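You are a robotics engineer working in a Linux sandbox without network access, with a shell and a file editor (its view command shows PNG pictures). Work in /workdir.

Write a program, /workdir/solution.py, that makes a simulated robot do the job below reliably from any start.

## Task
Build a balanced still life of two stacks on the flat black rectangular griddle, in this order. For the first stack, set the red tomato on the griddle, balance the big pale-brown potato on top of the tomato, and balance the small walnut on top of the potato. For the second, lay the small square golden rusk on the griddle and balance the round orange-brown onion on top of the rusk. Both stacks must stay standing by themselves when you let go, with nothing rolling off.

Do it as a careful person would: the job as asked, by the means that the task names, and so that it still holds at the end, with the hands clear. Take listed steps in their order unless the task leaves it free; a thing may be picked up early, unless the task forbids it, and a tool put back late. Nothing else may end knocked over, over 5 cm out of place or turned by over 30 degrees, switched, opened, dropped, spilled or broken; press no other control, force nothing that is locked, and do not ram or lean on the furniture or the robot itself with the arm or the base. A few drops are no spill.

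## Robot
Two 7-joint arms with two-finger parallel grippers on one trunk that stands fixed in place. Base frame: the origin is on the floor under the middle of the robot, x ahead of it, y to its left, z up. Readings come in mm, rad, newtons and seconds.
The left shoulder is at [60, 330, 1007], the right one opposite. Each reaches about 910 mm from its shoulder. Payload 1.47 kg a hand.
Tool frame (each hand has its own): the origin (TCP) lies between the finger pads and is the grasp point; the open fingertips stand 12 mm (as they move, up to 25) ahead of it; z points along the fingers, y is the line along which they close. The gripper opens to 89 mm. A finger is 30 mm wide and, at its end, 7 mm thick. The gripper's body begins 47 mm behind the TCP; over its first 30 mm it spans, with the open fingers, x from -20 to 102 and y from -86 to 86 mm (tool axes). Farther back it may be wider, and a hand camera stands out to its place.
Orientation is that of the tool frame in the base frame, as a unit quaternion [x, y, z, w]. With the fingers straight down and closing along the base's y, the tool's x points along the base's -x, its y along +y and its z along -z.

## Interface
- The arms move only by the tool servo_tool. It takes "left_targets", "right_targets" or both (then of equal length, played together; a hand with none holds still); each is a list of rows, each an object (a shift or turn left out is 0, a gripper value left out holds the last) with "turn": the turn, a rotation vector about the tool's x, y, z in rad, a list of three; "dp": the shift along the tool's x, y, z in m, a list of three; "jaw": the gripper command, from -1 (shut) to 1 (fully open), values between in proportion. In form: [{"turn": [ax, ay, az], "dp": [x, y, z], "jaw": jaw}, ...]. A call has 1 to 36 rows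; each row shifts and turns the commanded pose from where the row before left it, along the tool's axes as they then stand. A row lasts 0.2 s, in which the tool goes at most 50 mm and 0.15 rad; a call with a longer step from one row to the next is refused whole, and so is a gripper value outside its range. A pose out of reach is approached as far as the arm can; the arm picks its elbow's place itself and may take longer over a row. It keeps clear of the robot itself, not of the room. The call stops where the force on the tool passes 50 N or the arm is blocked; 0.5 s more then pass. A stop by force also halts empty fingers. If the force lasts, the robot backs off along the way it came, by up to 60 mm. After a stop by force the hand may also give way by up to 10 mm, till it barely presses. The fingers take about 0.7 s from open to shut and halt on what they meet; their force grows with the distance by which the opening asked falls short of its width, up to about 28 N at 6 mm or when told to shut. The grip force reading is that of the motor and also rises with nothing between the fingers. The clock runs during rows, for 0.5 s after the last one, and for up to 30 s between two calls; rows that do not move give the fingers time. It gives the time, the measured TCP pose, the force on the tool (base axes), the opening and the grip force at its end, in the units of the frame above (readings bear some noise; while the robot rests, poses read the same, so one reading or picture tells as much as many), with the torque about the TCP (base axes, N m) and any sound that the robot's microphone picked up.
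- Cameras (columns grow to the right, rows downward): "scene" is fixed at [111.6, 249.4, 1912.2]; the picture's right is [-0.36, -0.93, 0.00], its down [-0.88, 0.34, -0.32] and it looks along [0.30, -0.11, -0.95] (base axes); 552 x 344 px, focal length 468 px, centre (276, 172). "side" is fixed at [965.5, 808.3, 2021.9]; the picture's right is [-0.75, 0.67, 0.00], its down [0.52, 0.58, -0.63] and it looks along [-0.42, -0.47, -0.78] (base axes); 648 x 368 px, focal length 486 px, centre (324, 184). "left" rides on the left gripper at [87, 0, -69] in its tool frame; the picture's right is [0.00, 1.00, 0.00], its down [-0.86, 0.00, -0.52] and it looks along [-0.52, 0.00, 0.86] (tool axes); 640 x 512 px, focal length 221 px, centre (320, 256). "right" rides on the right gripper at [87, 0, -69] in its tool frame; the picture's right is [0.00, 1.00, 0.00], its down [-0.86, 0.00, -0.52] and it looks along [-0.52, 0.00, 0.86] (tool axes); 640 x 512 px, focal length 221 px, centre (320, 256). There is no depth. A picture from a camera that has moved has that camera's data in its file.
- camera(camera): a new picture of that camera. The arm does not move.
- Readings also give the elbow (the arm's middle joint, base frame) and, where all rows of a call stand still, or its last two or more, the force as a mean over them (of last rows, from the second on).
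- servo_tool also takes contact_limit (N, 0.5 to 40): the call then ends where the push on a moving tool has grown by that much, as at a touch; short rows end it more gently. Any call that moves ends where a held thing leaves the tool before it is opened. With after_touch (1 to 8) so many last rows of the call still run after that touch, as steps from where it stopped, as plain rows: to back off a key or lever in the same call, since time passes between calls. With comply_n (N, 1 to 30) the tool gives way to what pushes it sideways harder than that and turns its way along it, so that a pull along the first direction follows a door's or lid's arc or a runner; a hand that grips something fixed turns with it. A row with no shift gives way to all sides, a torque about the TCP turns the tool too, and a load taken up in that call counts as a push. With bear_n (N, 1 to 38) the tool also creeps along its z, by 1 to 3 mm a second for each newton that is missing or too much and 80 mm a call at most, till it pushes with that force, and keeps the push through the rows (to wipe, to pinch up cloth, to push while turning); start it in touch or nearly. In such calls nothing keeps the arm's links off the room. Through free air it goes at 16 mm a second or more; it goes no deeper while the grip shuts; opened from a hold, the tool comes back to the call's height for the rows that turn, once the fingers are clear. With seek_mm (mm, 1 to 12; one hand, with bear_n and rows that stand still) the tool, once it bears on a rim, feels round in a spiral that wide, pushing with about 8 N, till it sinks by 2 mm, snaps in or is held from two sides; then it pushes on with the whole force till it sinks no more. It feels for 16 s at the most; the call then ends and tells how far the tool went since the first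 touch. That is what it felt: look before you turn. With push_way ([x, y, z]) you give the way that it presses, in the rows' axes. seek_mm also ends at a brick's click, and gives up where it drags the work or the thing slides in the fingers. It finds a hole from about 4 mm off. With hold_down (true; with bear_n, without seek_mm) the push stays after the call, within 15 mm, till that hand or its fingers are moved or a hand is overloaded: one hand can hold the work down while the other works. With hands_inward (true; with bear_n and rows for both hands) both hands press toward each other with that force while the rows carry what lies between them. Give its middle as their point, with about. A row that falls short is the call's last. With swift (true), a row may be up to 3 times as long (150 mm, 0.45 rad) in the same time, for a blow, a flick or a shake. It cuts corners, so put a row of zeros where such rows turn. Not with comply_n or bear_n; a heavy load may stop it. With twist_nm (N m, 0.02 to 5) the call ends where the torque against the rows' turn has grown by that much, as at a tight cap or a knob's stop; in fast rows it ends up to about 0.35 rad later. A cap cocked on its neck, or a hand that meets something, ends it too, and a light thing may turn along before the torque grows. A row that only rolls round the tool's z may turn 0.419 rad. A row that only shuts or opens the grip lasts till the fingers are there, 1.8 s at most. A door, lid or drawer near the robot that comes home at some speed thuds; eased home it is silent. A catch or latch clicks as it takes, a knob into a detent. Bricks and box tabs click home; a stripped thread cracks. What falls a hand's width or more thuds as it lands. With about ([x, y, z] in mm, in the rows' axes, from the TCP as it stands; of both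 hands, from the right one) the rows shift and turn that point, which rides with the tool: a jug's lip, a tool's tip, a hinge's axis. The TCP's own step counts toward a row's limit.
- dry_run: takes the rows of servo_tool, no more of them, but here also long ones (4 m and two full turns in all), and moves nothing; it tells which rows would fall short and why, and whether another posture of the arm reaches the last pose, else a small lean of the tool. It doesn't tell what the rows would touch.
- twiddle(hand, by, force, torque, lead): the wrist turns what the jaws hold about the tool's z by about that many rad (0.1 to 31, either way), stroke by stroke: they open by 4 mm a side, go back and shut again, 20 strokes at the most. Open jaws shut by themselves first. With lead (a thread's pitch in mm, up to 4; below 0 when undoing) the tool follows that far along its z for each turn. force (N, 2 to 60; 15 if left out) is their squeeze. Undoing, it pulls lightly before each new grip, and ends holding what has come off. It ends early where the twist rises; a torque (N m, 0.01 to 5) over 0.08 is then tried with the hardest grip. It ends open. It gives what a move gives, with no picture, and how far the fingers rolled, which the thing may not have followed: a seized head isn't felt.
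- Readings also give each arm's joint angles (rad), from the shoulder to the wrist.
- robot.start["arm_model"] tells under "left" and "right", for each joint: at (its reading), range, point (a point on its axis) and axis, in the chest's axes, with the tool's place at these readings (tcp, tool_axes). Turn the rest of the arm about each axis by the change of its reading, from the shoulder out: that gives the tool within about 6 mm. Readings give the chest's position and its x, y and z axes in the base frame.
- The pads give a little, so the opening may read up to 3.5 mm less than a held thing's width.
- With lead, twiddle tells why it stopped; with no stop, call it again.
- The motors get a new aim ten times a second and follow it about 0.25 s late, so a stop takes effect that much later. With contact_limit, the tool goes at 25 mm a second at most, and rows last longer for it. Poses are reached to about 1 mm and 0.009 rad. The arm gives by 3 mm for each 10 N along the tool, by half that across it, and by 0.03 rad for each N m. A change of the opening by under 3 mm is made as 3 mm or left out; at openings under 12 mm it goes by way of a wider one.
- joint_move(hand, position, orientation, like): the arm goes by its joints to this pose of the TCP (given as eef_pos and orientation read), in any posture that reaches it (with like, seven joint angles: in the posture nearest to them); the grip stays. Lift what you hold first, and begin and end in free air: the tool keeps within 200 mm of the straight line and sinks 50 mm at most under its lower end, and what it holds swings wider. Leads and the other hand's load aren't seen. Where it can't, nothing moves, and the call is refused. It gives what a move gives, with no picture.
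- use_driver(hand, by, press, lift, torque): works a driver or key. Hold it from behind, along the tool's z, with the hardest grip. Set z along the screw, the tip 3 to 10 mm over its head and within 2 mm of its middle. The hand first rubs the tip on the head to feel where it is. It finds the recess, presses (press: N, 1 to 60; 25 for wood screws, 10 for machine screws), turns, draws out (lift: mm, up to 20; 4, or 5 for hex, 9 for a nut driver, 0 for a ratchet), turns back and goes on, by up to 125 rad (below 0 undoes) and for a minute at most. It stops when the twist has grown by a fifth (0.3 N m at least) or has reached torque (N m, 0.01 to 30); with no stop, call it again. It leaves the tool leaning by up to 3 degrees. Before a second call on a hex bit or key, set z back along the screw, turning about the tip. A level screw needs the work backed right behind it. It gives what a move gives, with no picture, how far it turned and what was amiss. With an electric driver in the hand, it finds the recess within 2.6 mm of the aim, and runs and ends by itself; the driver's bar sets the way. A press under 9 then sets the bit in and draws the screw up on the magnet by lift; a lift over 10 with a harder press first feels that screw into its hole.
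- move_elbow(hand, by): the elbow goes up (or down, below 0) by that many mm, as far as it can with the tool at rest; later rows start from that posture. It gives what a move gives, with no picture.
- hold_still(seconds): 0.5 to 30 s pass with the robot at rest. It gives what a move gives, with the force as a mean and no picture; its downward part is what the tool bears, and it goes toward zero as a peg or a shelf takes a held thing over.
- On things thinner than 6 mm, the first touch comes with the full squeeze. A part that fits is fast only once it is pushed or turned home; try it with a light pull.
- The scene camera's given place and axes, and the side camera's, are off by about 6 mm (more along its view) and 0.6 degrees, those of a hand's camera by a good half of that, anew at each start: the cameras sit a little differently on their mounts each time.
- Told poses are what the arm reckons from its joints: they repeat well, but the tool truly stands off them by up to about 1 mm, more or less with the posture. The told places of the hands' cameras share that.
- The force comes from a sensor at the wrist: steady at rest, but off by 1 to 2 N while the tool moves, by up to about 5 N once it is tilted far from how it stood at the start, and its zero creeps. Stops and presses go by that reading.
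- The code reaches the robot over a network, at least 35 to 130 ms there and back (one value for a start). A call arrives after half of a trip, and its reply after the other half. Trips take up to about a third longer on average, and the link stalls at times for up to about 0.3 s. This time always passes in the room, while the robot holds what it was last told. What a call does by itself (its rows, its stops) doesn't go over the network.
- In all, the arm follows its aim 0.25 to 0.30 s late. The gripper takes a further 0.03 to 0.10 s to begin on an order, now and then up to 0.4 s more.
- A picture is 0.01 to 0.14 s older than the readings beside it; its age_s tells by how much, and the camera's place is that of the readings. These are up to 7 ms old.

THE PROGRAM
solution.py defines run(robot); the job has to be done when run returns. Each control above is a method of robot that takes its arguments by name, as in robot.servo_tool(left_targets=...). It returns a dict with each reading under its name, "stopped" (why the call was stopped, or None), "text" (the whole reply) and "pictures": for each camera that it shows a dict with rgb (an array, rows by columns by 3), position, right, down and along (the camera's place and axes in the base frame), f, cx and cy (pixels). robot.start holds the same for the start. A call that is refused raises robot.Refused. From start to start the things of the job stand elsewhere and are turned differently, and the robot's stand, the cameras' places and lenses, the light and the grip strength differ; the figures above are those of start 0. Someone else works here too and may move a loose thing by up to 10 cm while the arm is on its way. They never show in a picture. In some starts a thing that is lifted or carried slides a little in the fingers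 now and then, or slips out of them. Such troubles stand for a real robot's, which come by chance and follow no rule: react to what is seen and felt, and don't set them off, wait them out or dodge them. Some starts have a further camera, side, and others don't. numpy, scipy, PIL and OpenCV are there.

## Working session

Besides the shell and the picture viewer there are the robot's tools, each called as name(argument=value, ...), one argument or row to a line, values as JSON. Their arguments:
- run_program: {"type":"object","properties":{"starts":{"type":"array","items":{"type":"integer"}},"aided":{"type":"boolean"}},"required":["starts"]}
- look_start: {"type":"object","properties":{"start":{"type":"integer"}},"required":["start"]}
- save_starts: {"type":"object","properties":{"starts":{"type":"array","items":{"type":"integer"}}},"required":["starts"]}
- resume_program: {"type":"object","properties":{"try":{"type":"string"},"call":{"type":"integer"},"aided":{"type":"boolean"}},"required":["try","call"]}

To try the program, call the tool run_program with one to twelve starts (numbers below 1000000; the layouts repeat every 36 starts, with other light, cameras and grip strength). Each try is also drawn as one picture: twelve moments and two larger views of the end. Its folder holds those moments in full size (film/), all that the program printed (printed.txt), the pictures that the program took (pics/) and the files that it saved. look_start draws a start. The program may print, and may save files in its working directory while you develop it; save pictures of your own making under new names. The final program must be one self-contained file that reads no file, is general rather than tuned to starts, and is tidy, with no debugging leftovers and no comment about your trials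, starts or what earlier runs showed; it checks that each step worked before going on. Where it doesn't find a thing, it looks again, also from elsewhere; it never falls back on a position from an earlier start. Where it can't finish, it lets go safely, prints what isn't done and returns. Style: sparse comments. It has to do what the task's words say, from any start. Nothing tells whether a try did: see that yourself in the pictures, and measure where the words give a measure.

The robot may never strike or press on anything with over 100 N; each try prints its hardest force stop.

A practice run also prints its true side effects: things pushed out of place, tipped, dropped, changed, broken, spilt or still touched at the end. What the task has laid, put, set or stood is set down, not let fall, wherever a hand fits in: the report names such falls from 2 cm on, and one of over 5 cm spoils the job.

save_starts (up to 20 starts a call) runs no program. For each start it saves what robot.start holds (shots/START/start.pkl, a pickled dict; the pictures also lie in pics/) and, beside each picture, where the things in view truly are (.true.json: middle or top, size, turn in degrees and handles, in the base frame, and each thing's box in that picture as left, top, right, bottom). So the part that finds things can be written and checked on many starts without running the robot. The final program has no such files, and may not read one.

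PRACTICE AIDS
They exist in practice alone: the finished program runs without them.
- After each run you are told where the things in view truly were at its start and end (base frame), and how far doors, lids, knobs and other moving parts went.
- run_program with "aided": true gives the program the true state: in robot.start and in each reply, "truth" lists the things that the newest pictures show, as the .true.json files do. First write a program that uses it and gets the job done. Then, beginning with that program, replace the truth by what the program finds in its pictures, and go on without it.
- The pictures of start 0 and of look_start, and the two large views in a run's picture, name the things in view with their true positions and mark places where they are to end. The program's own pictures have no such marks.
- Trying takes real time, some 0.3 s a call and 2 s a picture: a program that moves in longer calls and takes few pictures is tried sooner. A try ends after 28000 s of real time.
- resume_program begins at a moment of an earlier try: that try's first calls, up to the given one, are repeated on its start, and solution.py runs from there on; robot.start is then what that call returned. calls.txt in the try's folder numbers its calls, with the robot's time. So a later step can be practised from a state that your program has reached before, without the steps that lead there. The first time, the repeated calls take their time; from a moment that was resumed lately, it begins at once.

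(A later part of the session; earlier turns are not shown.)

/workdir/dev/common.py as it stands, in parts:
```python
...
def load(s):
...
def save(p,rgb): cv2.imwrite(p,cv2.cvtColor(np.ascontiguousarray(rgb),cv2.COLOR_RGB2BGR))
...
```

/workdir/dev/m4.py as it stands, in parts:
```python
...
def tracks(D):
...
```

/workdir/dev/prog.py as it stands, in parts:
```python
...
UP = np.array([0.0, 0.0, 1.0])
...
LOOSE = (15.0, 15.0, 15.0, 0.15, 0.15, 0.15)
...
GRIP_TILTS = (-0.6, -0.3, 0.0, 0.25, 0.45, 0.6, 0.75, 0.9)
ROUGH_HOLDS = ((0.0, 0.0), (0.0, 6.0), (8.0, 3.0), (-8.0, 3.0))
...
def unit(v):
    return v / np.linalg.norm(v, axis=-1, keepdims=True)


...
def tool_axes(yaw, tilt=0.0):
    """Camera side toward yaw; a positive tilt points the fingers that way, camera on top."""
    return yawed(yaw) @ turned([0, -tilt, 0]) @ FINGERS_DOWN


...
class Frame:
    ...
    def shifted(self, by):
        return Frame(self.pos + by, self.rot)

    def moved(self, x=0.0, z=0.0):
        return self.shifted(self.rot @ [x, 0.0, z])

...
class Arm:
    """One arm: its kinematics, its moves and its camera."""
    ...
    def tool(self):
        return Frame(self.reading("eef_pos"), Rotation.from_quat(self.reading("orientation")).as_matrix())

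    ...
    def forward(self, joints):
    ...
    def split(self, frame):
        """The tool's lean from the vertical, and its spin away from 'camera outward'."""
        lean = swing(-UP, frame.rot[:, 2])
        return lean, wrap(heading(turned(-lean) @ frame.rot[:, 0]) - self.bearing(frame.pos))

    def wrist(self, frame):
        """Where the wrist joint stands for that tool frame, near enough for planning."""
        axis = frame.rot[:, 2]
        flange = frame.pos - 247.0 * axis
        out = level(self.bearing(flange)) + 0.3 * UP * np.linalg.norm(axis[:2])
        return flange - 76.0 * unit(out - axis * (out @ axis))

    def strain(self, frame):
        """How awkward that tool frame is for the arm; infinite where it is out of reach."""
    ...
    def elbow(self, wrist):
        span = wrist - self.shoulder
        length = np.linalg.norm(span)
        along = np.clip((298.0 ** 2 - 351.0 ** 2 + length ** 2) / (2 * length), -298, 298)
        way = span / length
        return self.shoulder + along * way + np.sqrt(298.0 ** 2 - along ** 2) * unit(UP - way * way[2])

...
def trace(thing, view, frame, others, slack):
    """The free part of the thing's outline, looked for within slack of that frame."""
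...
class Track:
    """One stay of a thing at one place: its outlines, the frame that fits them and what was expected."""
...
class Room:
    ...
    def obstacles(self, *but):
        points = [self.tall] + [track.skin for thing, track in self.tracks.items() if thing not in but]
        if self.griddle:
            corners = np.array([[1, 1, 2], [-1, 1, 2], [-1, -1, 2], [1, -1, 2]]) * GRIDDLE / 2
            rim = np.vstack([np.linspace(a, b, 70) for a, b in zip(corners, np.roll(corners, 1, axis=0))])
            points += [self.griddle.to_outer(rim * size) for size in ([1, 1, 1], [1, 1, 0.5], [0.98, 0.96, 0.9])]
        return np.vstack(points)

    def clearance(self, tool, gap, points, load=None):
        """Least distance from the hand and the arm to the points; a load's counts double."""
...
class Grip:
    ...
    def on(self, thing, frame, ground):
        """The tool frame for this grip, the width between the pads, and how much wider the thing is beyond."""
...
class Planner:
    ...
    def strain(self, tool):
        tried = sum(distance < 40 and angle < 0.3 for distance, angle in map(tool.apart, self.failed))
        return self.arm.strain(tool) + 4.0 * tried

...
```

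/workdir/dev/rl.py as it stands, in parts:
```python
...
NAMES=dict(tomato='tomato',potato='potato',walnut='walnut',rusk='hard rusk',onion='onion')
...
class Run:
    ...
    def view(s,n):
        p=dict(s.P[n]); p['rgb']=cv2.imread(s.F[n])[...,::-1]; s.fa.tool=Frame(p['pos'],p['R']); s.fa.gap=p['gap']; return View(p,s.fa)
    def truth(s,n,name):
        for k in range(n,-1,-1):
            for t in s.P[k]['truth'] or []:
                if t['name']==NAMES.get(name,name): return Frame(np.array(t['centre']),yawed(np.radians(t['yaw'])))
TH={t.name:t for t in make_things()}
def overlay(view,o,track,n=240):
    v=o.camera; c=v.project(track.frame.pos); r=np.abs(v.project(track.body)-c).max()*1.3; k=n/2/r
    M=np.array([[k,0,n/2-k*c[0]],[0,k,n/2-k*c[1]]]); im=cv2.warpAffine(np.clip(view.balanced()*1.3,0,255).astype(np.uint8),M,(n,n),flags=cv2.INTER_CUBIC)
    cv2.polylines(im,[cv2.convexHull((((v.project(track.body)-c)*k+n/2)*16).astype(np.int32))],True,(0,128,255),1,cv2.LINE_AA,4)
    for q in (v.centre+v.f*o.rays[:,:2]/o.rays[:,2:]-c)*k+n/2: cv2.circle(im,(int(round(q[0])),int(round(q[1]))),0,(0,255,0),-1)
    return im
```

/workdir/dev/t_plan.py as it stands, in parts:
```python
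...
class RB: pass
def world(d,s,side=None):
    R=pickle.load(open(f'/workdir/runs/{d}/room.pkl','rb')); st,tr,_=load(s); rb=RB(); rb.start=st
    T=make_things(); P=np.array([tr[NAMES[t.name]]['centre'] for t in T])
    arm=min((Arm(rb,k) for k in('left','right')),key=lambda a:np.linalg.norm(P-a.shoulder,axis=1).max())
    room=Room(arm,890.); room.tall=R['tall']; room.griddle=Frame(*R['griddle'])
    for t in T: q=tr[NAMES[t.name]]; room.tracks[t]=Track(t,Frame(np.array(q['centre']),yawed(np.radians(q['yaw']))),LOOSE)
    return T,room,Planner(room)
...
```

```bash
cd /workdir/dev; cat common.py; cat t_plan.py; cat > x3.py <<'E'
from rl import *
r=Run('017_start11'); a=[cv2.resize(r.view(n).raw,(480,384)) for n in (88,89,90)]
r=Run('017_start6'); v=r.view(28); t=TH['tomato']
tr=r.truth(28,'tomato'); print(tr.pos)
o=trace(t,v,tr,[],15); k=Track(t,tr,LOOSE,[o]); b=overlay(v,o,k,384)
b=np.hstack([cv2.resize(v.raw,(480,384)),b,np.zeros((384,1440-480-384,3),np.uint8)])
cv2.imwrite('v.png',np.vstack([np.hstack(a),b])[...,::-1])
E
python x3.py
```

```text
import pickle, json, glob, numpy as np, cv2
def load(s):
    d=pickle.load(open(f'/workdir/shots/{s}/start.pkl','rb'))
    tr={}; boxes={}
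    for f in glob.glob(f'/workdir/shots/{s}/pics/*.true.json'):
        cam=f.split('_')[-1].split('.')[0]
        boxes[cam]={}
        for t in json.load(open(f))['things']:
            tr[t['name']]=t; boxes[cam][t['name']]=t.get('box')
    return d,tr,boxes
def save(p,rgb): cv2.imwrite(p,cv2.cvtColor(np.ascontiguousarray(rgb),cv2.COLOR_RGB2BGR))
def grid(ims,n,w=None,h=None):
    w=w or max(i.shape[1] for i in ims); h=h or max(i.shape[0] for i in ims)
    R=(len(ims)+n-1)//n
    o=np.zeros((R*h,n*w,3),np.uint8)
    for k,i in enumerate(ims):
        if i.shape[0]>h or i.shape[1]>w:
            s=min(h/i.shape[0],w/i.shape[1]); i=cv2.resize(i,(int(i.shape[1]*s),int(i.shape[0]*s)),interpolation=cv2.INTER_AREA)
        o[k//n*h:k//n*h+i.shape[0],k%n*w:k%n*w+i.shape[1]]=i
    return o
def proj(p,X):
    d=np.asarray(X,float)-p['position']; z=d@p['along']
    return np.stack([p['cx']+p['f']*(d@p['right'])/z,p['cy']+p['f']*(d@p['down'])/z],-1)
def lookat(p,X,n=300,half=40.,up=(0,0,1)):
    "virtual camera aimed at X, upright"
    a=np.asarray(X,float)-p['position']; D=np.linalg.norm(a); a/=D
    r=np.cross(a,up); 
    if np.linalg.norm(r)<1e-3: r=p['right']
    r=r/np.linalg.norm(r); d=np.cross(a,r)
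    g=np.linspace(-half,half,n); U,V=np.meshgrid(g,g)
    uv=proj(p,X+U[...,None]*r+V[...,None]*d).astype(np.float32)-0.5
    return cv2.remap(p['rgb'],uv[...,0],uv[...,1],cv2.INTER_CUBIC)
from rl import *
import sys,time
class RB: pass
def world(d,s,side=None):
    R=pickle.load(open(f'/workdir/runs/{d}/room.pkl','rb')); st,tr,_=load(s); rb=RB(); rb.start=st
    T=make_things(); P=np.array([tr[NAMES[t.name]]['centre'] for t in T])
    arm=min((Arm(rb,k) for k in('left','right')),key=lambda a:np.linalg.norm(P-a.shoulder,axis=1).max())
    room=Room(arm,890.); room.tall=R['tall']; room.griddle=Frame(*R['griddle'])
    for t in T: q=tr[NAMES[t.name]]; room.tracks[t]=Track(t,Frame(np.array(q['centre']),yawed(np.radians(q['yaw']))),LOOSE)
    return T,room,Planner(room)
def do(room,plan,t,flat,base,rough=False):
    arm=room.arm; F=room.tracks[t].frame; t0=time.time(); g=plan.grasp(t,flat,base,rough)
    if not g: return None
    tool,w,_=g.on(t,F,room.ground(F.pos)); cl=room.clearance(tool,w+g.spare,room.obstacles(t)); del room.tracks[t]
    L=Load(t,tool.inverse()@F,g.underside,w); c,yaw=plan.best_yaw(L,flat,base,tool); G=resting_frame(L,*flat,yaw); t2=G@L.grip.inverse()
    arm.aim=tool.shifted(30*UP)
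    try: z=max(f.pos[2] for f in plan.route(staging(t2),w,L))-staging(t2).pos[2]
    except Setback: z=-1
    room.tracks[t]=Track(t,G,LOOSE)
    return '%s%s w%d%s sp%d>%d t%d cl%d c%.1f z%d'%(t.name[0],'R'*rough,w,'!'*(g.spare<16),np.degrees(arm.split(tool)[1]),np.degrees(arm.split(t2)[1]),np.degrees(np.arcsin(g.rot[2,0])),cl,c,z)+(' lean %d>%d %s'%(np.degrees(t.lean(F)),np.degrees(t.lean(G)),g.hold) if rough else '')+(' %.0fs'%(time.time()-t0) if time.time()-t0>3 else '')
def dry(d,s):
    T,room,plan=world(d,s); out=[]
    for t in T:
        for _ in range(3):
            r=do(room,plan,t,t.base.top(room.tracks[t.base].frame) if t.base else plan.free_spot(t),t.base)
            if r: break
            r=do(room,plan,t,plan.free_spot(t),None,True)
            if r and not t.base: break
            out.append(r or (t is T[3] and do(room,plan,T[4],plan.free_spot(T[4],True),None,True)) or 'NO ROOM'); r='FAIL'
        out.append(r)
    print(s,' | '.join(out),flush=True)
if __name__=='__main__':
    for s in map(int,sys.argv[2:]): dry(f'{sys.argv[1]}_start{s}',s)
[258. 297. 940.]
```

View /workdir/dev/v.png

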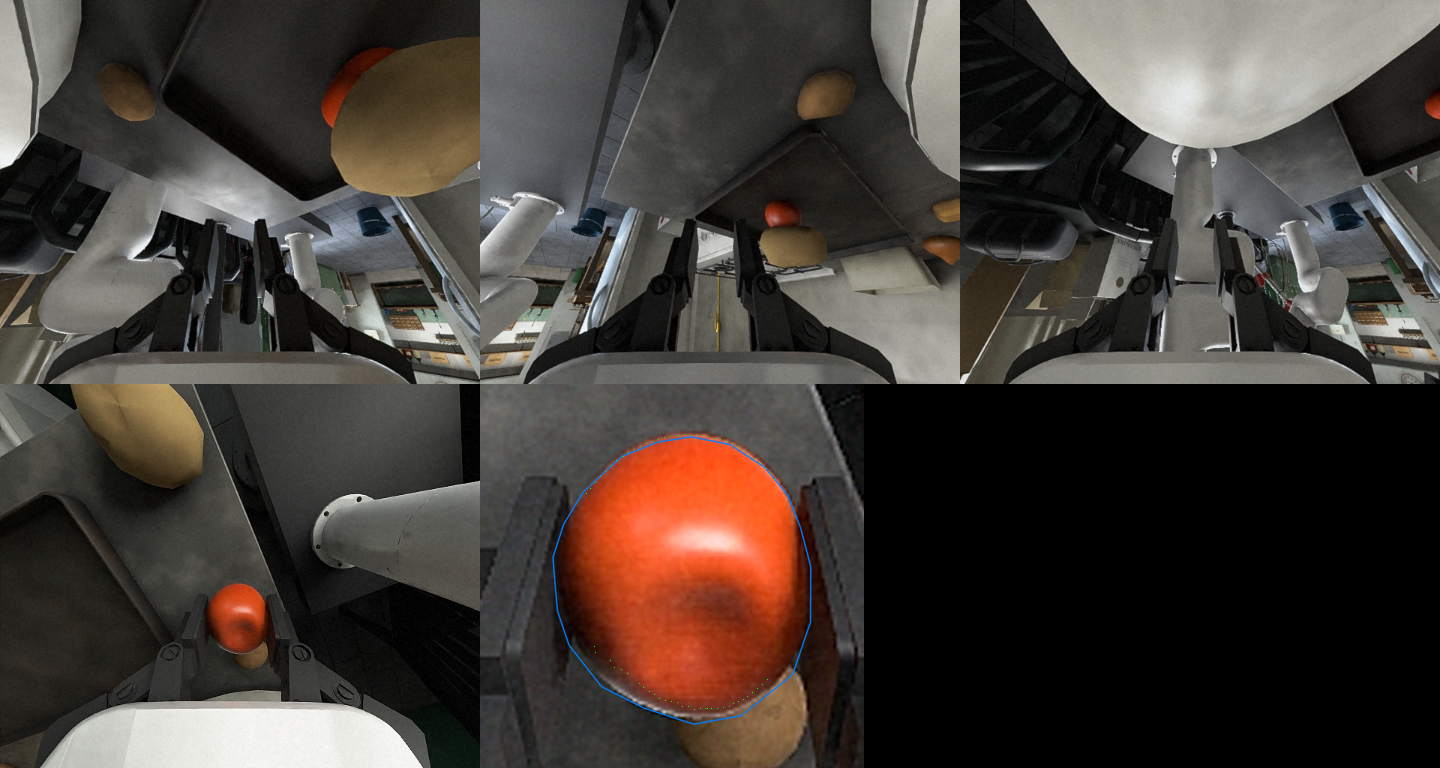

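```bash
cd /workdir/dev; cat > x3.py <<'E'
from rl import *
from t_plan import RB
import sys
for d in sorted(glob.glob('/workdir/runs/01[67]_start*')):
    s=int(d.split('start')[1]); P=pickle.load(open(d+'/pics.pkl','rb')); st,_,_=load(s); rb=RB(); rb.start=st
    A={k:Arm(rb,k) for k in('left','right')}; out=[]
    for p in P[2:]:
        a=A[p['side']]; t,pv,ax=a.forward(p['J']); T=Frame(p['pos'],p['R']); e=a.elbow(a.wrist(T))
        out.append([np.linalg.norm(pv[3]-e),pv[3][2]-e[2],pv[3][2],np.linalg.norm(pv[5]-a.wrist(T))])
    o=np.array(out); print(s,len(o),'dev',' '.join('%d'%x for x in o[::max(1,len(o)//22),0][:22]),'| max %d minz %d dz %d wr %d'%(o[:,0].max(),o[:,2].min(),o[:,1].min(),o[:,3].max()))
E
python x3.py; grep -h -A3 'arm w' /workdir/runs/017_start11/log.txt | cut -c1-420
```

```text
0 91 dev 1 50 51 26 34 105 80 2 69 233 244 22 5 5 4 0 0 6 8 16 3 28 | max 244 minz 1131 dz -98 wr 46
15 90 dev 3 5 1 19 2 22 5 1 8 78 2 26 40 36 12 11 44 30 52 175 99 89 | max 199 minz 1118 dz -74 wr 46
2 180 dev 11 16 4 1 14 159 238 252 17 20 17 17 24 30 29 27 24 29 28 27 30 31 | max 252 minz 1121 dz -86 wr 51
21 97 dev 1 38 44 25 8 22 0 1 18 38 68 12 96 69 300 75 25 21 40 36 25 74 | max 303 minz 1110 dz -127 wr 59
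25 92 dev 0 46 54 39 21 1 72 16 34 22 89 61 20 76 64 5 92 87 74 69 63 78 | max 226 minz 1147 dz -58 wr 45
4 99 dev 7 36 24 0 3 38 70 2 1 2 37 1 14 0 102 155 24 9 33 18 19 74 | max 182 minz 1166 dz -42 wr 45
8 104 dev 12 32 24 0 51 129 15 9 70 4 27 28 16 97 16 26 2 7 2 15 1 1 | max 238 minz 1129 dz -61 wr 48
10 182 dev 13 37 1 62 34 17 104 103 10 16 1 15 6 12 5 24 42 27 9 18 19 27 | max 179 minz 1185 dz -36 wr 59
11 235 dev 13 18 40 51 0 40 58 67 71 4 181 213 281 219 360 250 240 157 205 224 88 20 | max 361 minz 1117 dz -170 wr 84
12 276 dev 8 24 34 30 106 10 13 121 16 53 15 18 54 85 80 102 88 139 210 116 175 163 | max 216 minz 1105 dz -99 wr 45
13 181 dev 8 34 2 59 87 28 363 50 1 148 94 203 164 126 130 107 98 111 119 141 223 154 | max 363 minz 1079 dz -178 wr 64
14 38 dev 6 8 20 4 26 10 22 9 17 5 9 0 1 7 7 5 4 16 11 41 5 7 | max 124 minz 1191 dz -26 wr 55
16 169 dev 18 9 2 7 0 67 12 38 5 42 26 4 10 10 15 0 4 61 26 163 161 161 | max 209 minz 1046 dz -136 wr 40
6 27 dev 17 8 38 12 45 20 42 23 36 19 25 11 9 1 0 31 8 133 2 1 57 5 | max 223 minz 1169 dz -60 wr 42
7 68 dev 2 12 52 24 14 10 200 21 8 0 1 3 25 5 71 114 108 49 4 9 13 12 | max 200 minz 1137 dz -39 wr 51
1596  794 move FAIL [646. 420. 982.] lean [ 0.4 -0.1  0. ] spin -2.0 off [ 1.2 -3.3 60. ] J [-0.9  1.1  1.9  1.4 -1.6  2.  -1.3] | stopped in row 3 (left hand): the arm was blocked (forearm on something outside); the commanded pose is now the measured one
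1596  794 travel SETBACK the arm did not get there (stopped in row 3 (left hand): the arm was blocked (forearm on something outside); the commanded pose is now the measured one)
1623  809 study #157 True potato at [439. 276. 962.] err [ 0.6 -0.6  1.1] dyaw 0 tilt 9/9 n3 e0.98 lean 9 REL [-1.   0.3 46. ] yaw -31 tilt 9/7
1643  821 study #160 True rusk at [650. 439. 903.] err [ 0.5 -0.3  1.4] dyaw 0 tilt 0/0 n3 e0.62 lean 0 
1643  821 grasp rusk spin -10 tilt 14 spare 16 hold (0, 0) turn 0 of 0 flat [610.5 276.3 895.5]
```

```bash
cd /workdir/dev; cat m8.py; cat > x3.py <<'E'
from rl import *
def settle(t,d):
    V=t.shape-t.mass_centre
    for _ in range(400):
        p=V[(V@d).argmax()]; g=p-d*(p@d); d=unit(d-0.006*g/max(np.linalg.norm(g),.5))
    return d
for d in sorted(glob.glob('/workdir/runs/01[67]_start*')):
    P=pickle.load(open(d+'/pics.pkl','rb')); last={}
    for n,p in enumerate(P):
        if p.get('study'):
            name,pos,R=p['study']; t=TH[name]; dn=-R[2]
            if np.degrees(np.arccos(R[2,2]))>14 and (name not in last or last[name]@dn<0.997):
                e=settle(t,dn); tr=[q for q in p['truth'] if q['name']==NAMES[name]]
                print(d[-11:],n,name,dn,'tilt %d/%s'%(np.degrees(np.arccos(R[2,2])),tr and tr[0]['tilt']),'z %.1f'%pos[2],'-> settles',e,'%d deg off'%np.degrees(np.arccos(min(1,e@dn))))
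            last[name]=dn
E
python x3.py
```

```text
from m4 import *
D,T=pickle.load(open('joint1.pkl','rb'))
ALL=[t for d in T for t in T[d]]; th={t.thing.name:t.thing for t in ALL}
for n in ('tomato','potato','walnut','onion'): np.save(n+'_m.npy',np.round(th[n].shape,1))
d,_,_=load(0); print(np.array(d['arm_model']['left']['range']))
from scipy.spatial import cKDTree
W=directions(6000); nb=cKDTree(W).query(W,12)[1]
for n in TH:
    V=th[n].shape; H=ConvexHull(V); w=V[H.simplices]; c=np.average(w.sum(1)/4,axis=0,weights=abs(np.linalg.det(w)))
    h=((V-c)@W.T).max(0); nxt=nb[np.arange(len(W)),h[nb].argmin(1)]
    lab=nxt.copy()
    for _ in range(200): lab=nxt[lab]
    # merge basins with a barrier under 0.12 mm
    while True:
        bar={}
        for j in range(1,7):
            for a in np.flatnonzero(lab!=lab[nb[:,j]]):
                b=nb[a,j]; v=max(h[a],h[b])-h[lab[a]]
                if v<bar.get(lab[a],(9e9,))[0]: bar[lab[a]]=(v,lab[b])
        if not bar: break
        k=min(bar,key=lambda k:bar[k][0])
        if bar[k][0]>.12: break
        lab[lab==k]=bar[k][1]
    print(n,'com',c,'h range',h.min(),h.max())
    for k in sorted(set(lab),key=lambda k:h[k]): print('   down',W[k],'tilt %3.0f h %.1f barrier %.2f share %.2f'%(np.degrees(np.arccos(-W[k,2])),h[k],bar.get(k,(0,))[0],(lab==k).mean()))
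017_start10 40 tomato [-0.64 -0.75  0.16] tilt 99/105 z 914.8 -> settles [-0.63 -0.75  0.21] 3 deg off
017_start10 62 potato [ 0.37  0.07 -0.93] tilt 22/23 z 926.7 -> settles [-0.01 -0.02 -1.  ] 23 deg off
017_start10 79 potato [-0.16 -0.9   0.4 ] tilt 113/113 z 921.0 -> settles [-0.28 -0.87  0.39] 7 deg off
017_start11 83 walnut [ 0.06 -0.77  0.64] tilt 129/123 z 904.3 -> settles [ 0.09 -0.95  0.29] 23 deg off
017_start11 91 walnut [ 0.03 -0.83  0.56] tilt 123/123 z 904.2 -> settles [ 0.09 -0.95  0.29] 17 deg off
017_start12 45 potato [ 0.14  0.7  -0.7 ] tilt 45/47 z 918.4 -> settles [-0.02 -0.02 -1.  ] 46 deg off
017_start12 95 walnut [0.23 0.53 0.82] tilt 145/142 z 903.7 -> settles [0.17 0.5  0.85] 3 deg off
017_start12 102 walnut [0.2  0.59 0.78] tilt 141/142 z 904.0 -> settles [0.16 0.5  0.85] 6 deg off
017_start12 112 walnut [0.36 0.16 0.92] tilt 157/156 z 908.8 -> settles [0.46 0.4  0.79] 17 deg off
017_start12 133 walnut [ 0.1  -0.85  0.52] tilt 121/123 z 907.0 -> settles [ 0.09 -0.95  0.29] 14 deg off
017_start12 261 onion [ 0.84  0.19 -0.5 ] tilt 59/45 z 921.5 -> settles [ 0.49  0.16 -0.86] 29 deg off
017_start12 271 onion [ 0.83  0.26 -0.5 ] tilt 60/45 z 921.2 -> settles [ 0.49  0.16 -0.86] 29 deg off
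017_start13 58 walnut [ 0.72  0.69 -0.07] tilt 85/89 z 911.9 -> settles [0.56 0.75 0.37] 27 deg off
017_start13 135 onion [ 0.54  0.06 -0.84] tilt 32/18 z 924.7 -> settles [ 0.49  0.16 -0.86] 6 deg off
017_start14 33 tomato [-0.2   0.09  0.98] tilt 167/173 z 911.9 -> settles [-0.15 -0.02  0.99] 6 deg off
017_start16 45 potato [-0.26  0.88 -0.4 ] tilt 66/68 z 919.0 -> settles [ 0.02  0.8  -0.6 ] 20 deg off
/017_start7 33 tomato [-0.96  0.19 -0.22] tilt 77/84 z 911.6 -> settles [-0.99  0.12 -0.08] 9 deg off
```

```bash
cd /workdir/dev; cat t_draw.py | head -30; cat > x3.py <<'E'
from t_plan import *
T,room,plan=world('017_start11',11); P=pickle.load(open('/workdir/runs/017_start11/pics.pkl','rb'))
for p in P[:100]:
    if p.get('study'):
        n,pos,R=p['study']; t=[t for t in T if t.name==n][0]; room.tracks[t]=Track(t,Frame(pos,R),LOOSE)
t=T[2]; F=room.tracks[t].frame; pts=room.obstacles(t)
im=np.zeros((600,600,3),np.uint8)
for q in pts[np.argsort(pts[:,2])]:
    u=(300-2*(q[1]-F.pos[1]),300-2*(q[0]-F.pos[0])); h=(q[2]-890)/170
    cv2.circle(im,(int(u[0]),int(u[1])),3,(int(255*min(1,h)),int(255*max(0,1-abs(2*h-1))),int(255*max(0,1-h))),-1)
for q in room.tracks[t].skin: cv2.circle(im,(int(300-2*(q[1]-F.pos[1])),int(300-2*(q[0]-F.pos[0]))),1,(255,255,255),-1)
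save('v.png',im)
res=[]
for yaw in np.radians(np.arange(0,360,10)):
    for tilt in GRIP_TILTS:
        for hold in ROUGH_HOLDS:
            g=Grip(tool_axes(yaw,tilt),hold,11); tool,w,b=g.on(t,F,890.)
            way=[tool, tool.moved(z=-35), tool.moved(z=-75), tool.shifted(35 * UP)]
            res.append((min(room.clearance(x,w+11,pts) for x in way),np.degrees(yaw),tilt,*hold,w,b,max(room.arm.strain(x) for x in way),*[room.clearance(x,w+11,pts) for x in way]))
res=np.array(sorted(res,reverse=True)); print(res[:14])
E
python x3.py
```

```text
from t_plan import *
def draw(room,tools=(),c=(750,350),half=260,k=1.6):
    n=int(2*half*k); im=np.zeros((n,n,3),np.uint8); px=lambda p:(int((c[1]+half-p[1])*k),int((c[0]+half-p[0])*k))
    P=room.obstacles()
    for p in P[np.argsort(P[:,2])]:
        col=cv2.applyColorMap(np.uint8([[np.clip((p[2]-880)/220*255,0,255)]]),cv2.COLORMAP_JET)[0,0][::-1]; cv2.circle(im,px(p),2,tuple(int(v) for v in col),-1)
    for tool,gap in tools:
        for b in box_corners(hand_boxes(gap)): cv2.polylines(im,[cv2.convexHull(np.array([px(p) for p in tool.to_outer(b)]))],True,(255,255,255),1)
    return im
if __name__=='__main__':
    ims=[]
    for s in (8,1,15):
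        T,room,plan=world(f'015_start{s}',s); ims.append(draw(room,c=(room.griddle.pos[0]+60,room.griddle.pos[1]+100),half=450,k=.7))
    save('v.png',grid(ims,3))
    T,room,plan=world('015_start8',8); t=T[3]; F=room.tracks[t].frame; print(F.pos,np.degrees(F.yaw),room.tracks[T[4]].frame.pos,np.degrees(room.arm.bearing(F.pos)))
    for q in range(4):
        for tilt in GRIP_TILTS:
            tool,w=grasp_at(t,F,tool_axes(F.yaw+q*np.pi/2,tilt),890.); print('%5.1f/%4.0f'%(room.arm.strain(tool),room.clearance(tool,w+10,room.obstacles(t))),end=' ')
        print(np.degrees(room.arm.split(tool)[1]))
[[  4.55  50.     0.9   -8.     3.    14.22  17.2     inf   4.55  24.05  40.     4.78]
 [  2.21  60.     0.9   -8.     3.    13.18  17.96    inf   2.21  23.39  40.     7.3 ]
 [  0.94  40.     0.9   -8.     3.    14.7   18.06    inf   0.94  19.27  40.     1.57]
 [ -0.88 100.     0.6    0.     6.    33.59   0.     1.49  -0.88  10.79  36.77  -0.87]
 [ -0.88 100.     0.6    0.     0.    33.59   0.     1.49  -0.88  10.79  36.77  -0.87]
 [ -1.23  50.     0.75  -8.     3.    25.86   5.55    inf  -1.23  14.38  40.     0.57]
 [ -1.25 280.    -0.3    8.     3.    33.59   0.     0.95  -1.25   5.73  26.66   0.82]
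 [ -1.48 100.     0.75   0.     6.    33.59   0.     1.75  -1.48   1.68  19.78  -0.87]
 [ -1.48 100.     0.75   0.     0.    33.59   0.     1.75  -1.48   1.68  19.78  -0.87]
 [ -1.74 110.     0.45  -8.     3.    33.82   0.59   1.37  -1.74   7.5   31.06  -0.16]
 [ -1.75 120.     0.6   -8.     3.    31.82   3.66   1.76  -1.75   9.72  33.73  -1.41]
 [ -1.8   90.     0.75   8.     3.    32.98   0.     1.61  -1.8   11.2   30.18  -1.8 ]
 [ -1.87  70.     0.9   -8.     3.    12.86  19.33    inf  -1.87  15.01  37.88   9.87]
 [ -2.11 110.     0.75   0.     6.    33.45   0.95   1.87  -2.11  -1.77  19.21  -1.45]]
```

View /workdir/dev/v.png

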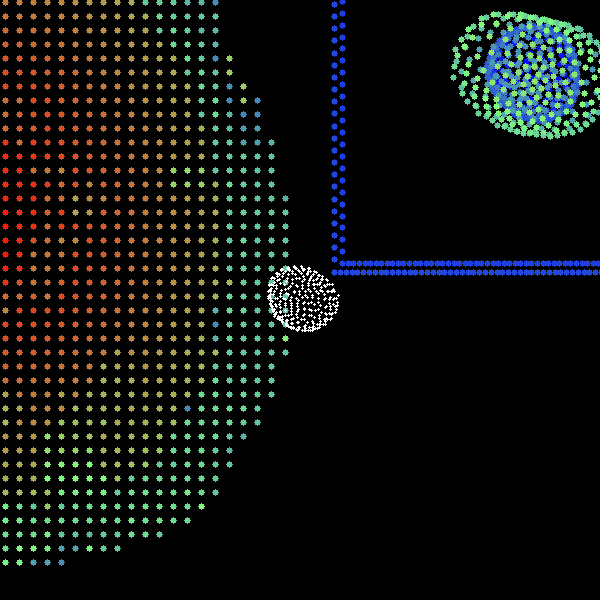

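```bash
cd /workdir/dev; rm -rf src_017; cp -r src src_017; cat sub.py; cat build.sh; grep -n 'soft\|Thing(' mkthings.py; grep -h 'onion' /workdir/runs/017_start1[23]/log.txt | grep 'study\|grasp\|release' | cut -c6-150
```

```text
def sub(p,*pairs):
    s=open(p).read()
    for a,b in pairs:
        assert a in s,(p,a)
        s=s.replace(a,b)
    open(p,'w').write(s)
cd /workdir/dev; cat src/*.py > prog.py; cat prog.py $* > ../solution.py
25:    soft: bool = False
68:    tomato = Thing("tomato", 12.0, (-12, 20), 0.755, 0.01, (-UP,), ((-0.5, -1.5, (-0.16, 0.04, 1.0)),), soft=True)
69:    potato = Thing("potato", 36.3, (30, 46), 0.43, 0.02, (-UP, (0.13, 0.14, 1.0)),
71:    walnut = Thing("walnut", 30.3, (22, 37), 0.47, 0.05, (-UP, (0.11, -0.95, 0.29)), base=potato)
72:    rusk = Thing("rusk", 34.4, (29.5, 43), 0.56, 0.01, (-UP, UP), ((0.0, 0.0, UP), (0.0, 0.0, -UP)))
73:    onion = Thing("onion", 24.5, (17, 30), 0.6, 0.07, (-UP, (0.17, -0.06, -0.98)), base=rusk)
 750 study #144 True walnut at [663. 180. 907.] err [-0.3 -0.3  0.9] dyaw -10 tilt 121/123 n4 e1.34 lean 14 LOST rusk,onion 
 770 study #148 True rusk at [680. 318. 902.] err [-0.1 -0.   0.1] dyaw 0 tilt 0/0 n3 e1.08 lean 0 LOST onion 
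 784 study #152 True onion at [779. 340. 919.] err [ 0.   0.3 -0.7] dyaw 0 tilt 0/16 n3 e1.18 lean 0 
1266 study #252 True onion at [779. 340. 919.] err [-0.4  0.4 -0.9] dyaw 0 tilt 0/16 n3 e1.17 lean 0 
1266 grasp onion spin 54 tilt 34 spare 16 hold (0, 0) turn 0 of 0 flat [748.3 207.7 918.4]
1313 study #261 True onion at [751. 312. 922.] err [-0.6 -0.8 -0.5] dyaw 9 tilt 59/45 n4 e1.71 lean 51 
1361 study #271 True onion at [752. 312. 921.] err [-0.2 -1.2 -0.8] dyaw 1 tilt 60/45 n4 e1.88 lean 52 
1361 grasp onion ROUGH spin 6 tilt 14 spare 11 hold (0.0, 0.0) turn 10 of 52 flat [579.4 138.9 893.8]
 658 study #126 True onion at [817. 403. 921.] err [ 0.1 -0.6  1.1] dyaw 0 tilt 0/16 n3 e0.95 lean 0 
 658 grasp onion spin 16 tilt 34 spare 16 hold (0, 0) turn 0 of 0 flat [609.2 235.  920.5]
 706 study #135 True onion at [634. 271. 925.] err [-0.7 -0.2  1.7] dyaw 0 tilt 32/18 n4 e1.26 lean 23 LOST rusk 
 813 study #156 True onion at [634. 271. 924.] err [-0.6 -0.2  1.5] dyaw 0 tilt 33/18 n4 e1.12 lean 24 
 813 grasp onion ROUGH spin -33 tilt 0 spare 11 hold (0.0, 6.0) turn 24 of 24 flat [668.6 256.5 896. ]
 850 release onion ASIDE
 881 study #166 True onion at [669. 258. 925.] err [0.2 0.7 1.5] dyaw 0 tilt 10/11 n4 e1.14 lean 0 
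 881 grasp onion spin 11 tilt 0 spare 16 hold (0, 0) turn 0 of 0 flat [550.8 185.9 920. ]
 915 release onion REL [ 0.  0. 42.] yaw -123 tilt 12/0
 940 study #176 True onion at [551. 186. 950.] err [0.4 0.3 1.7] dyaw 0 tilt 10/11 n3 e1.20 lean 0 REL [ 0.  0. 42.] yaw -123 tilt 11/0
 965 study #182 True onion at [551. 186. 950.] err [0.3 0.2 1.6] dyaw 0 tilt 10/11 n3 e0.97 lean 0 REL [ 0.  0. 42.] yaw -123 tilt 11/0
```

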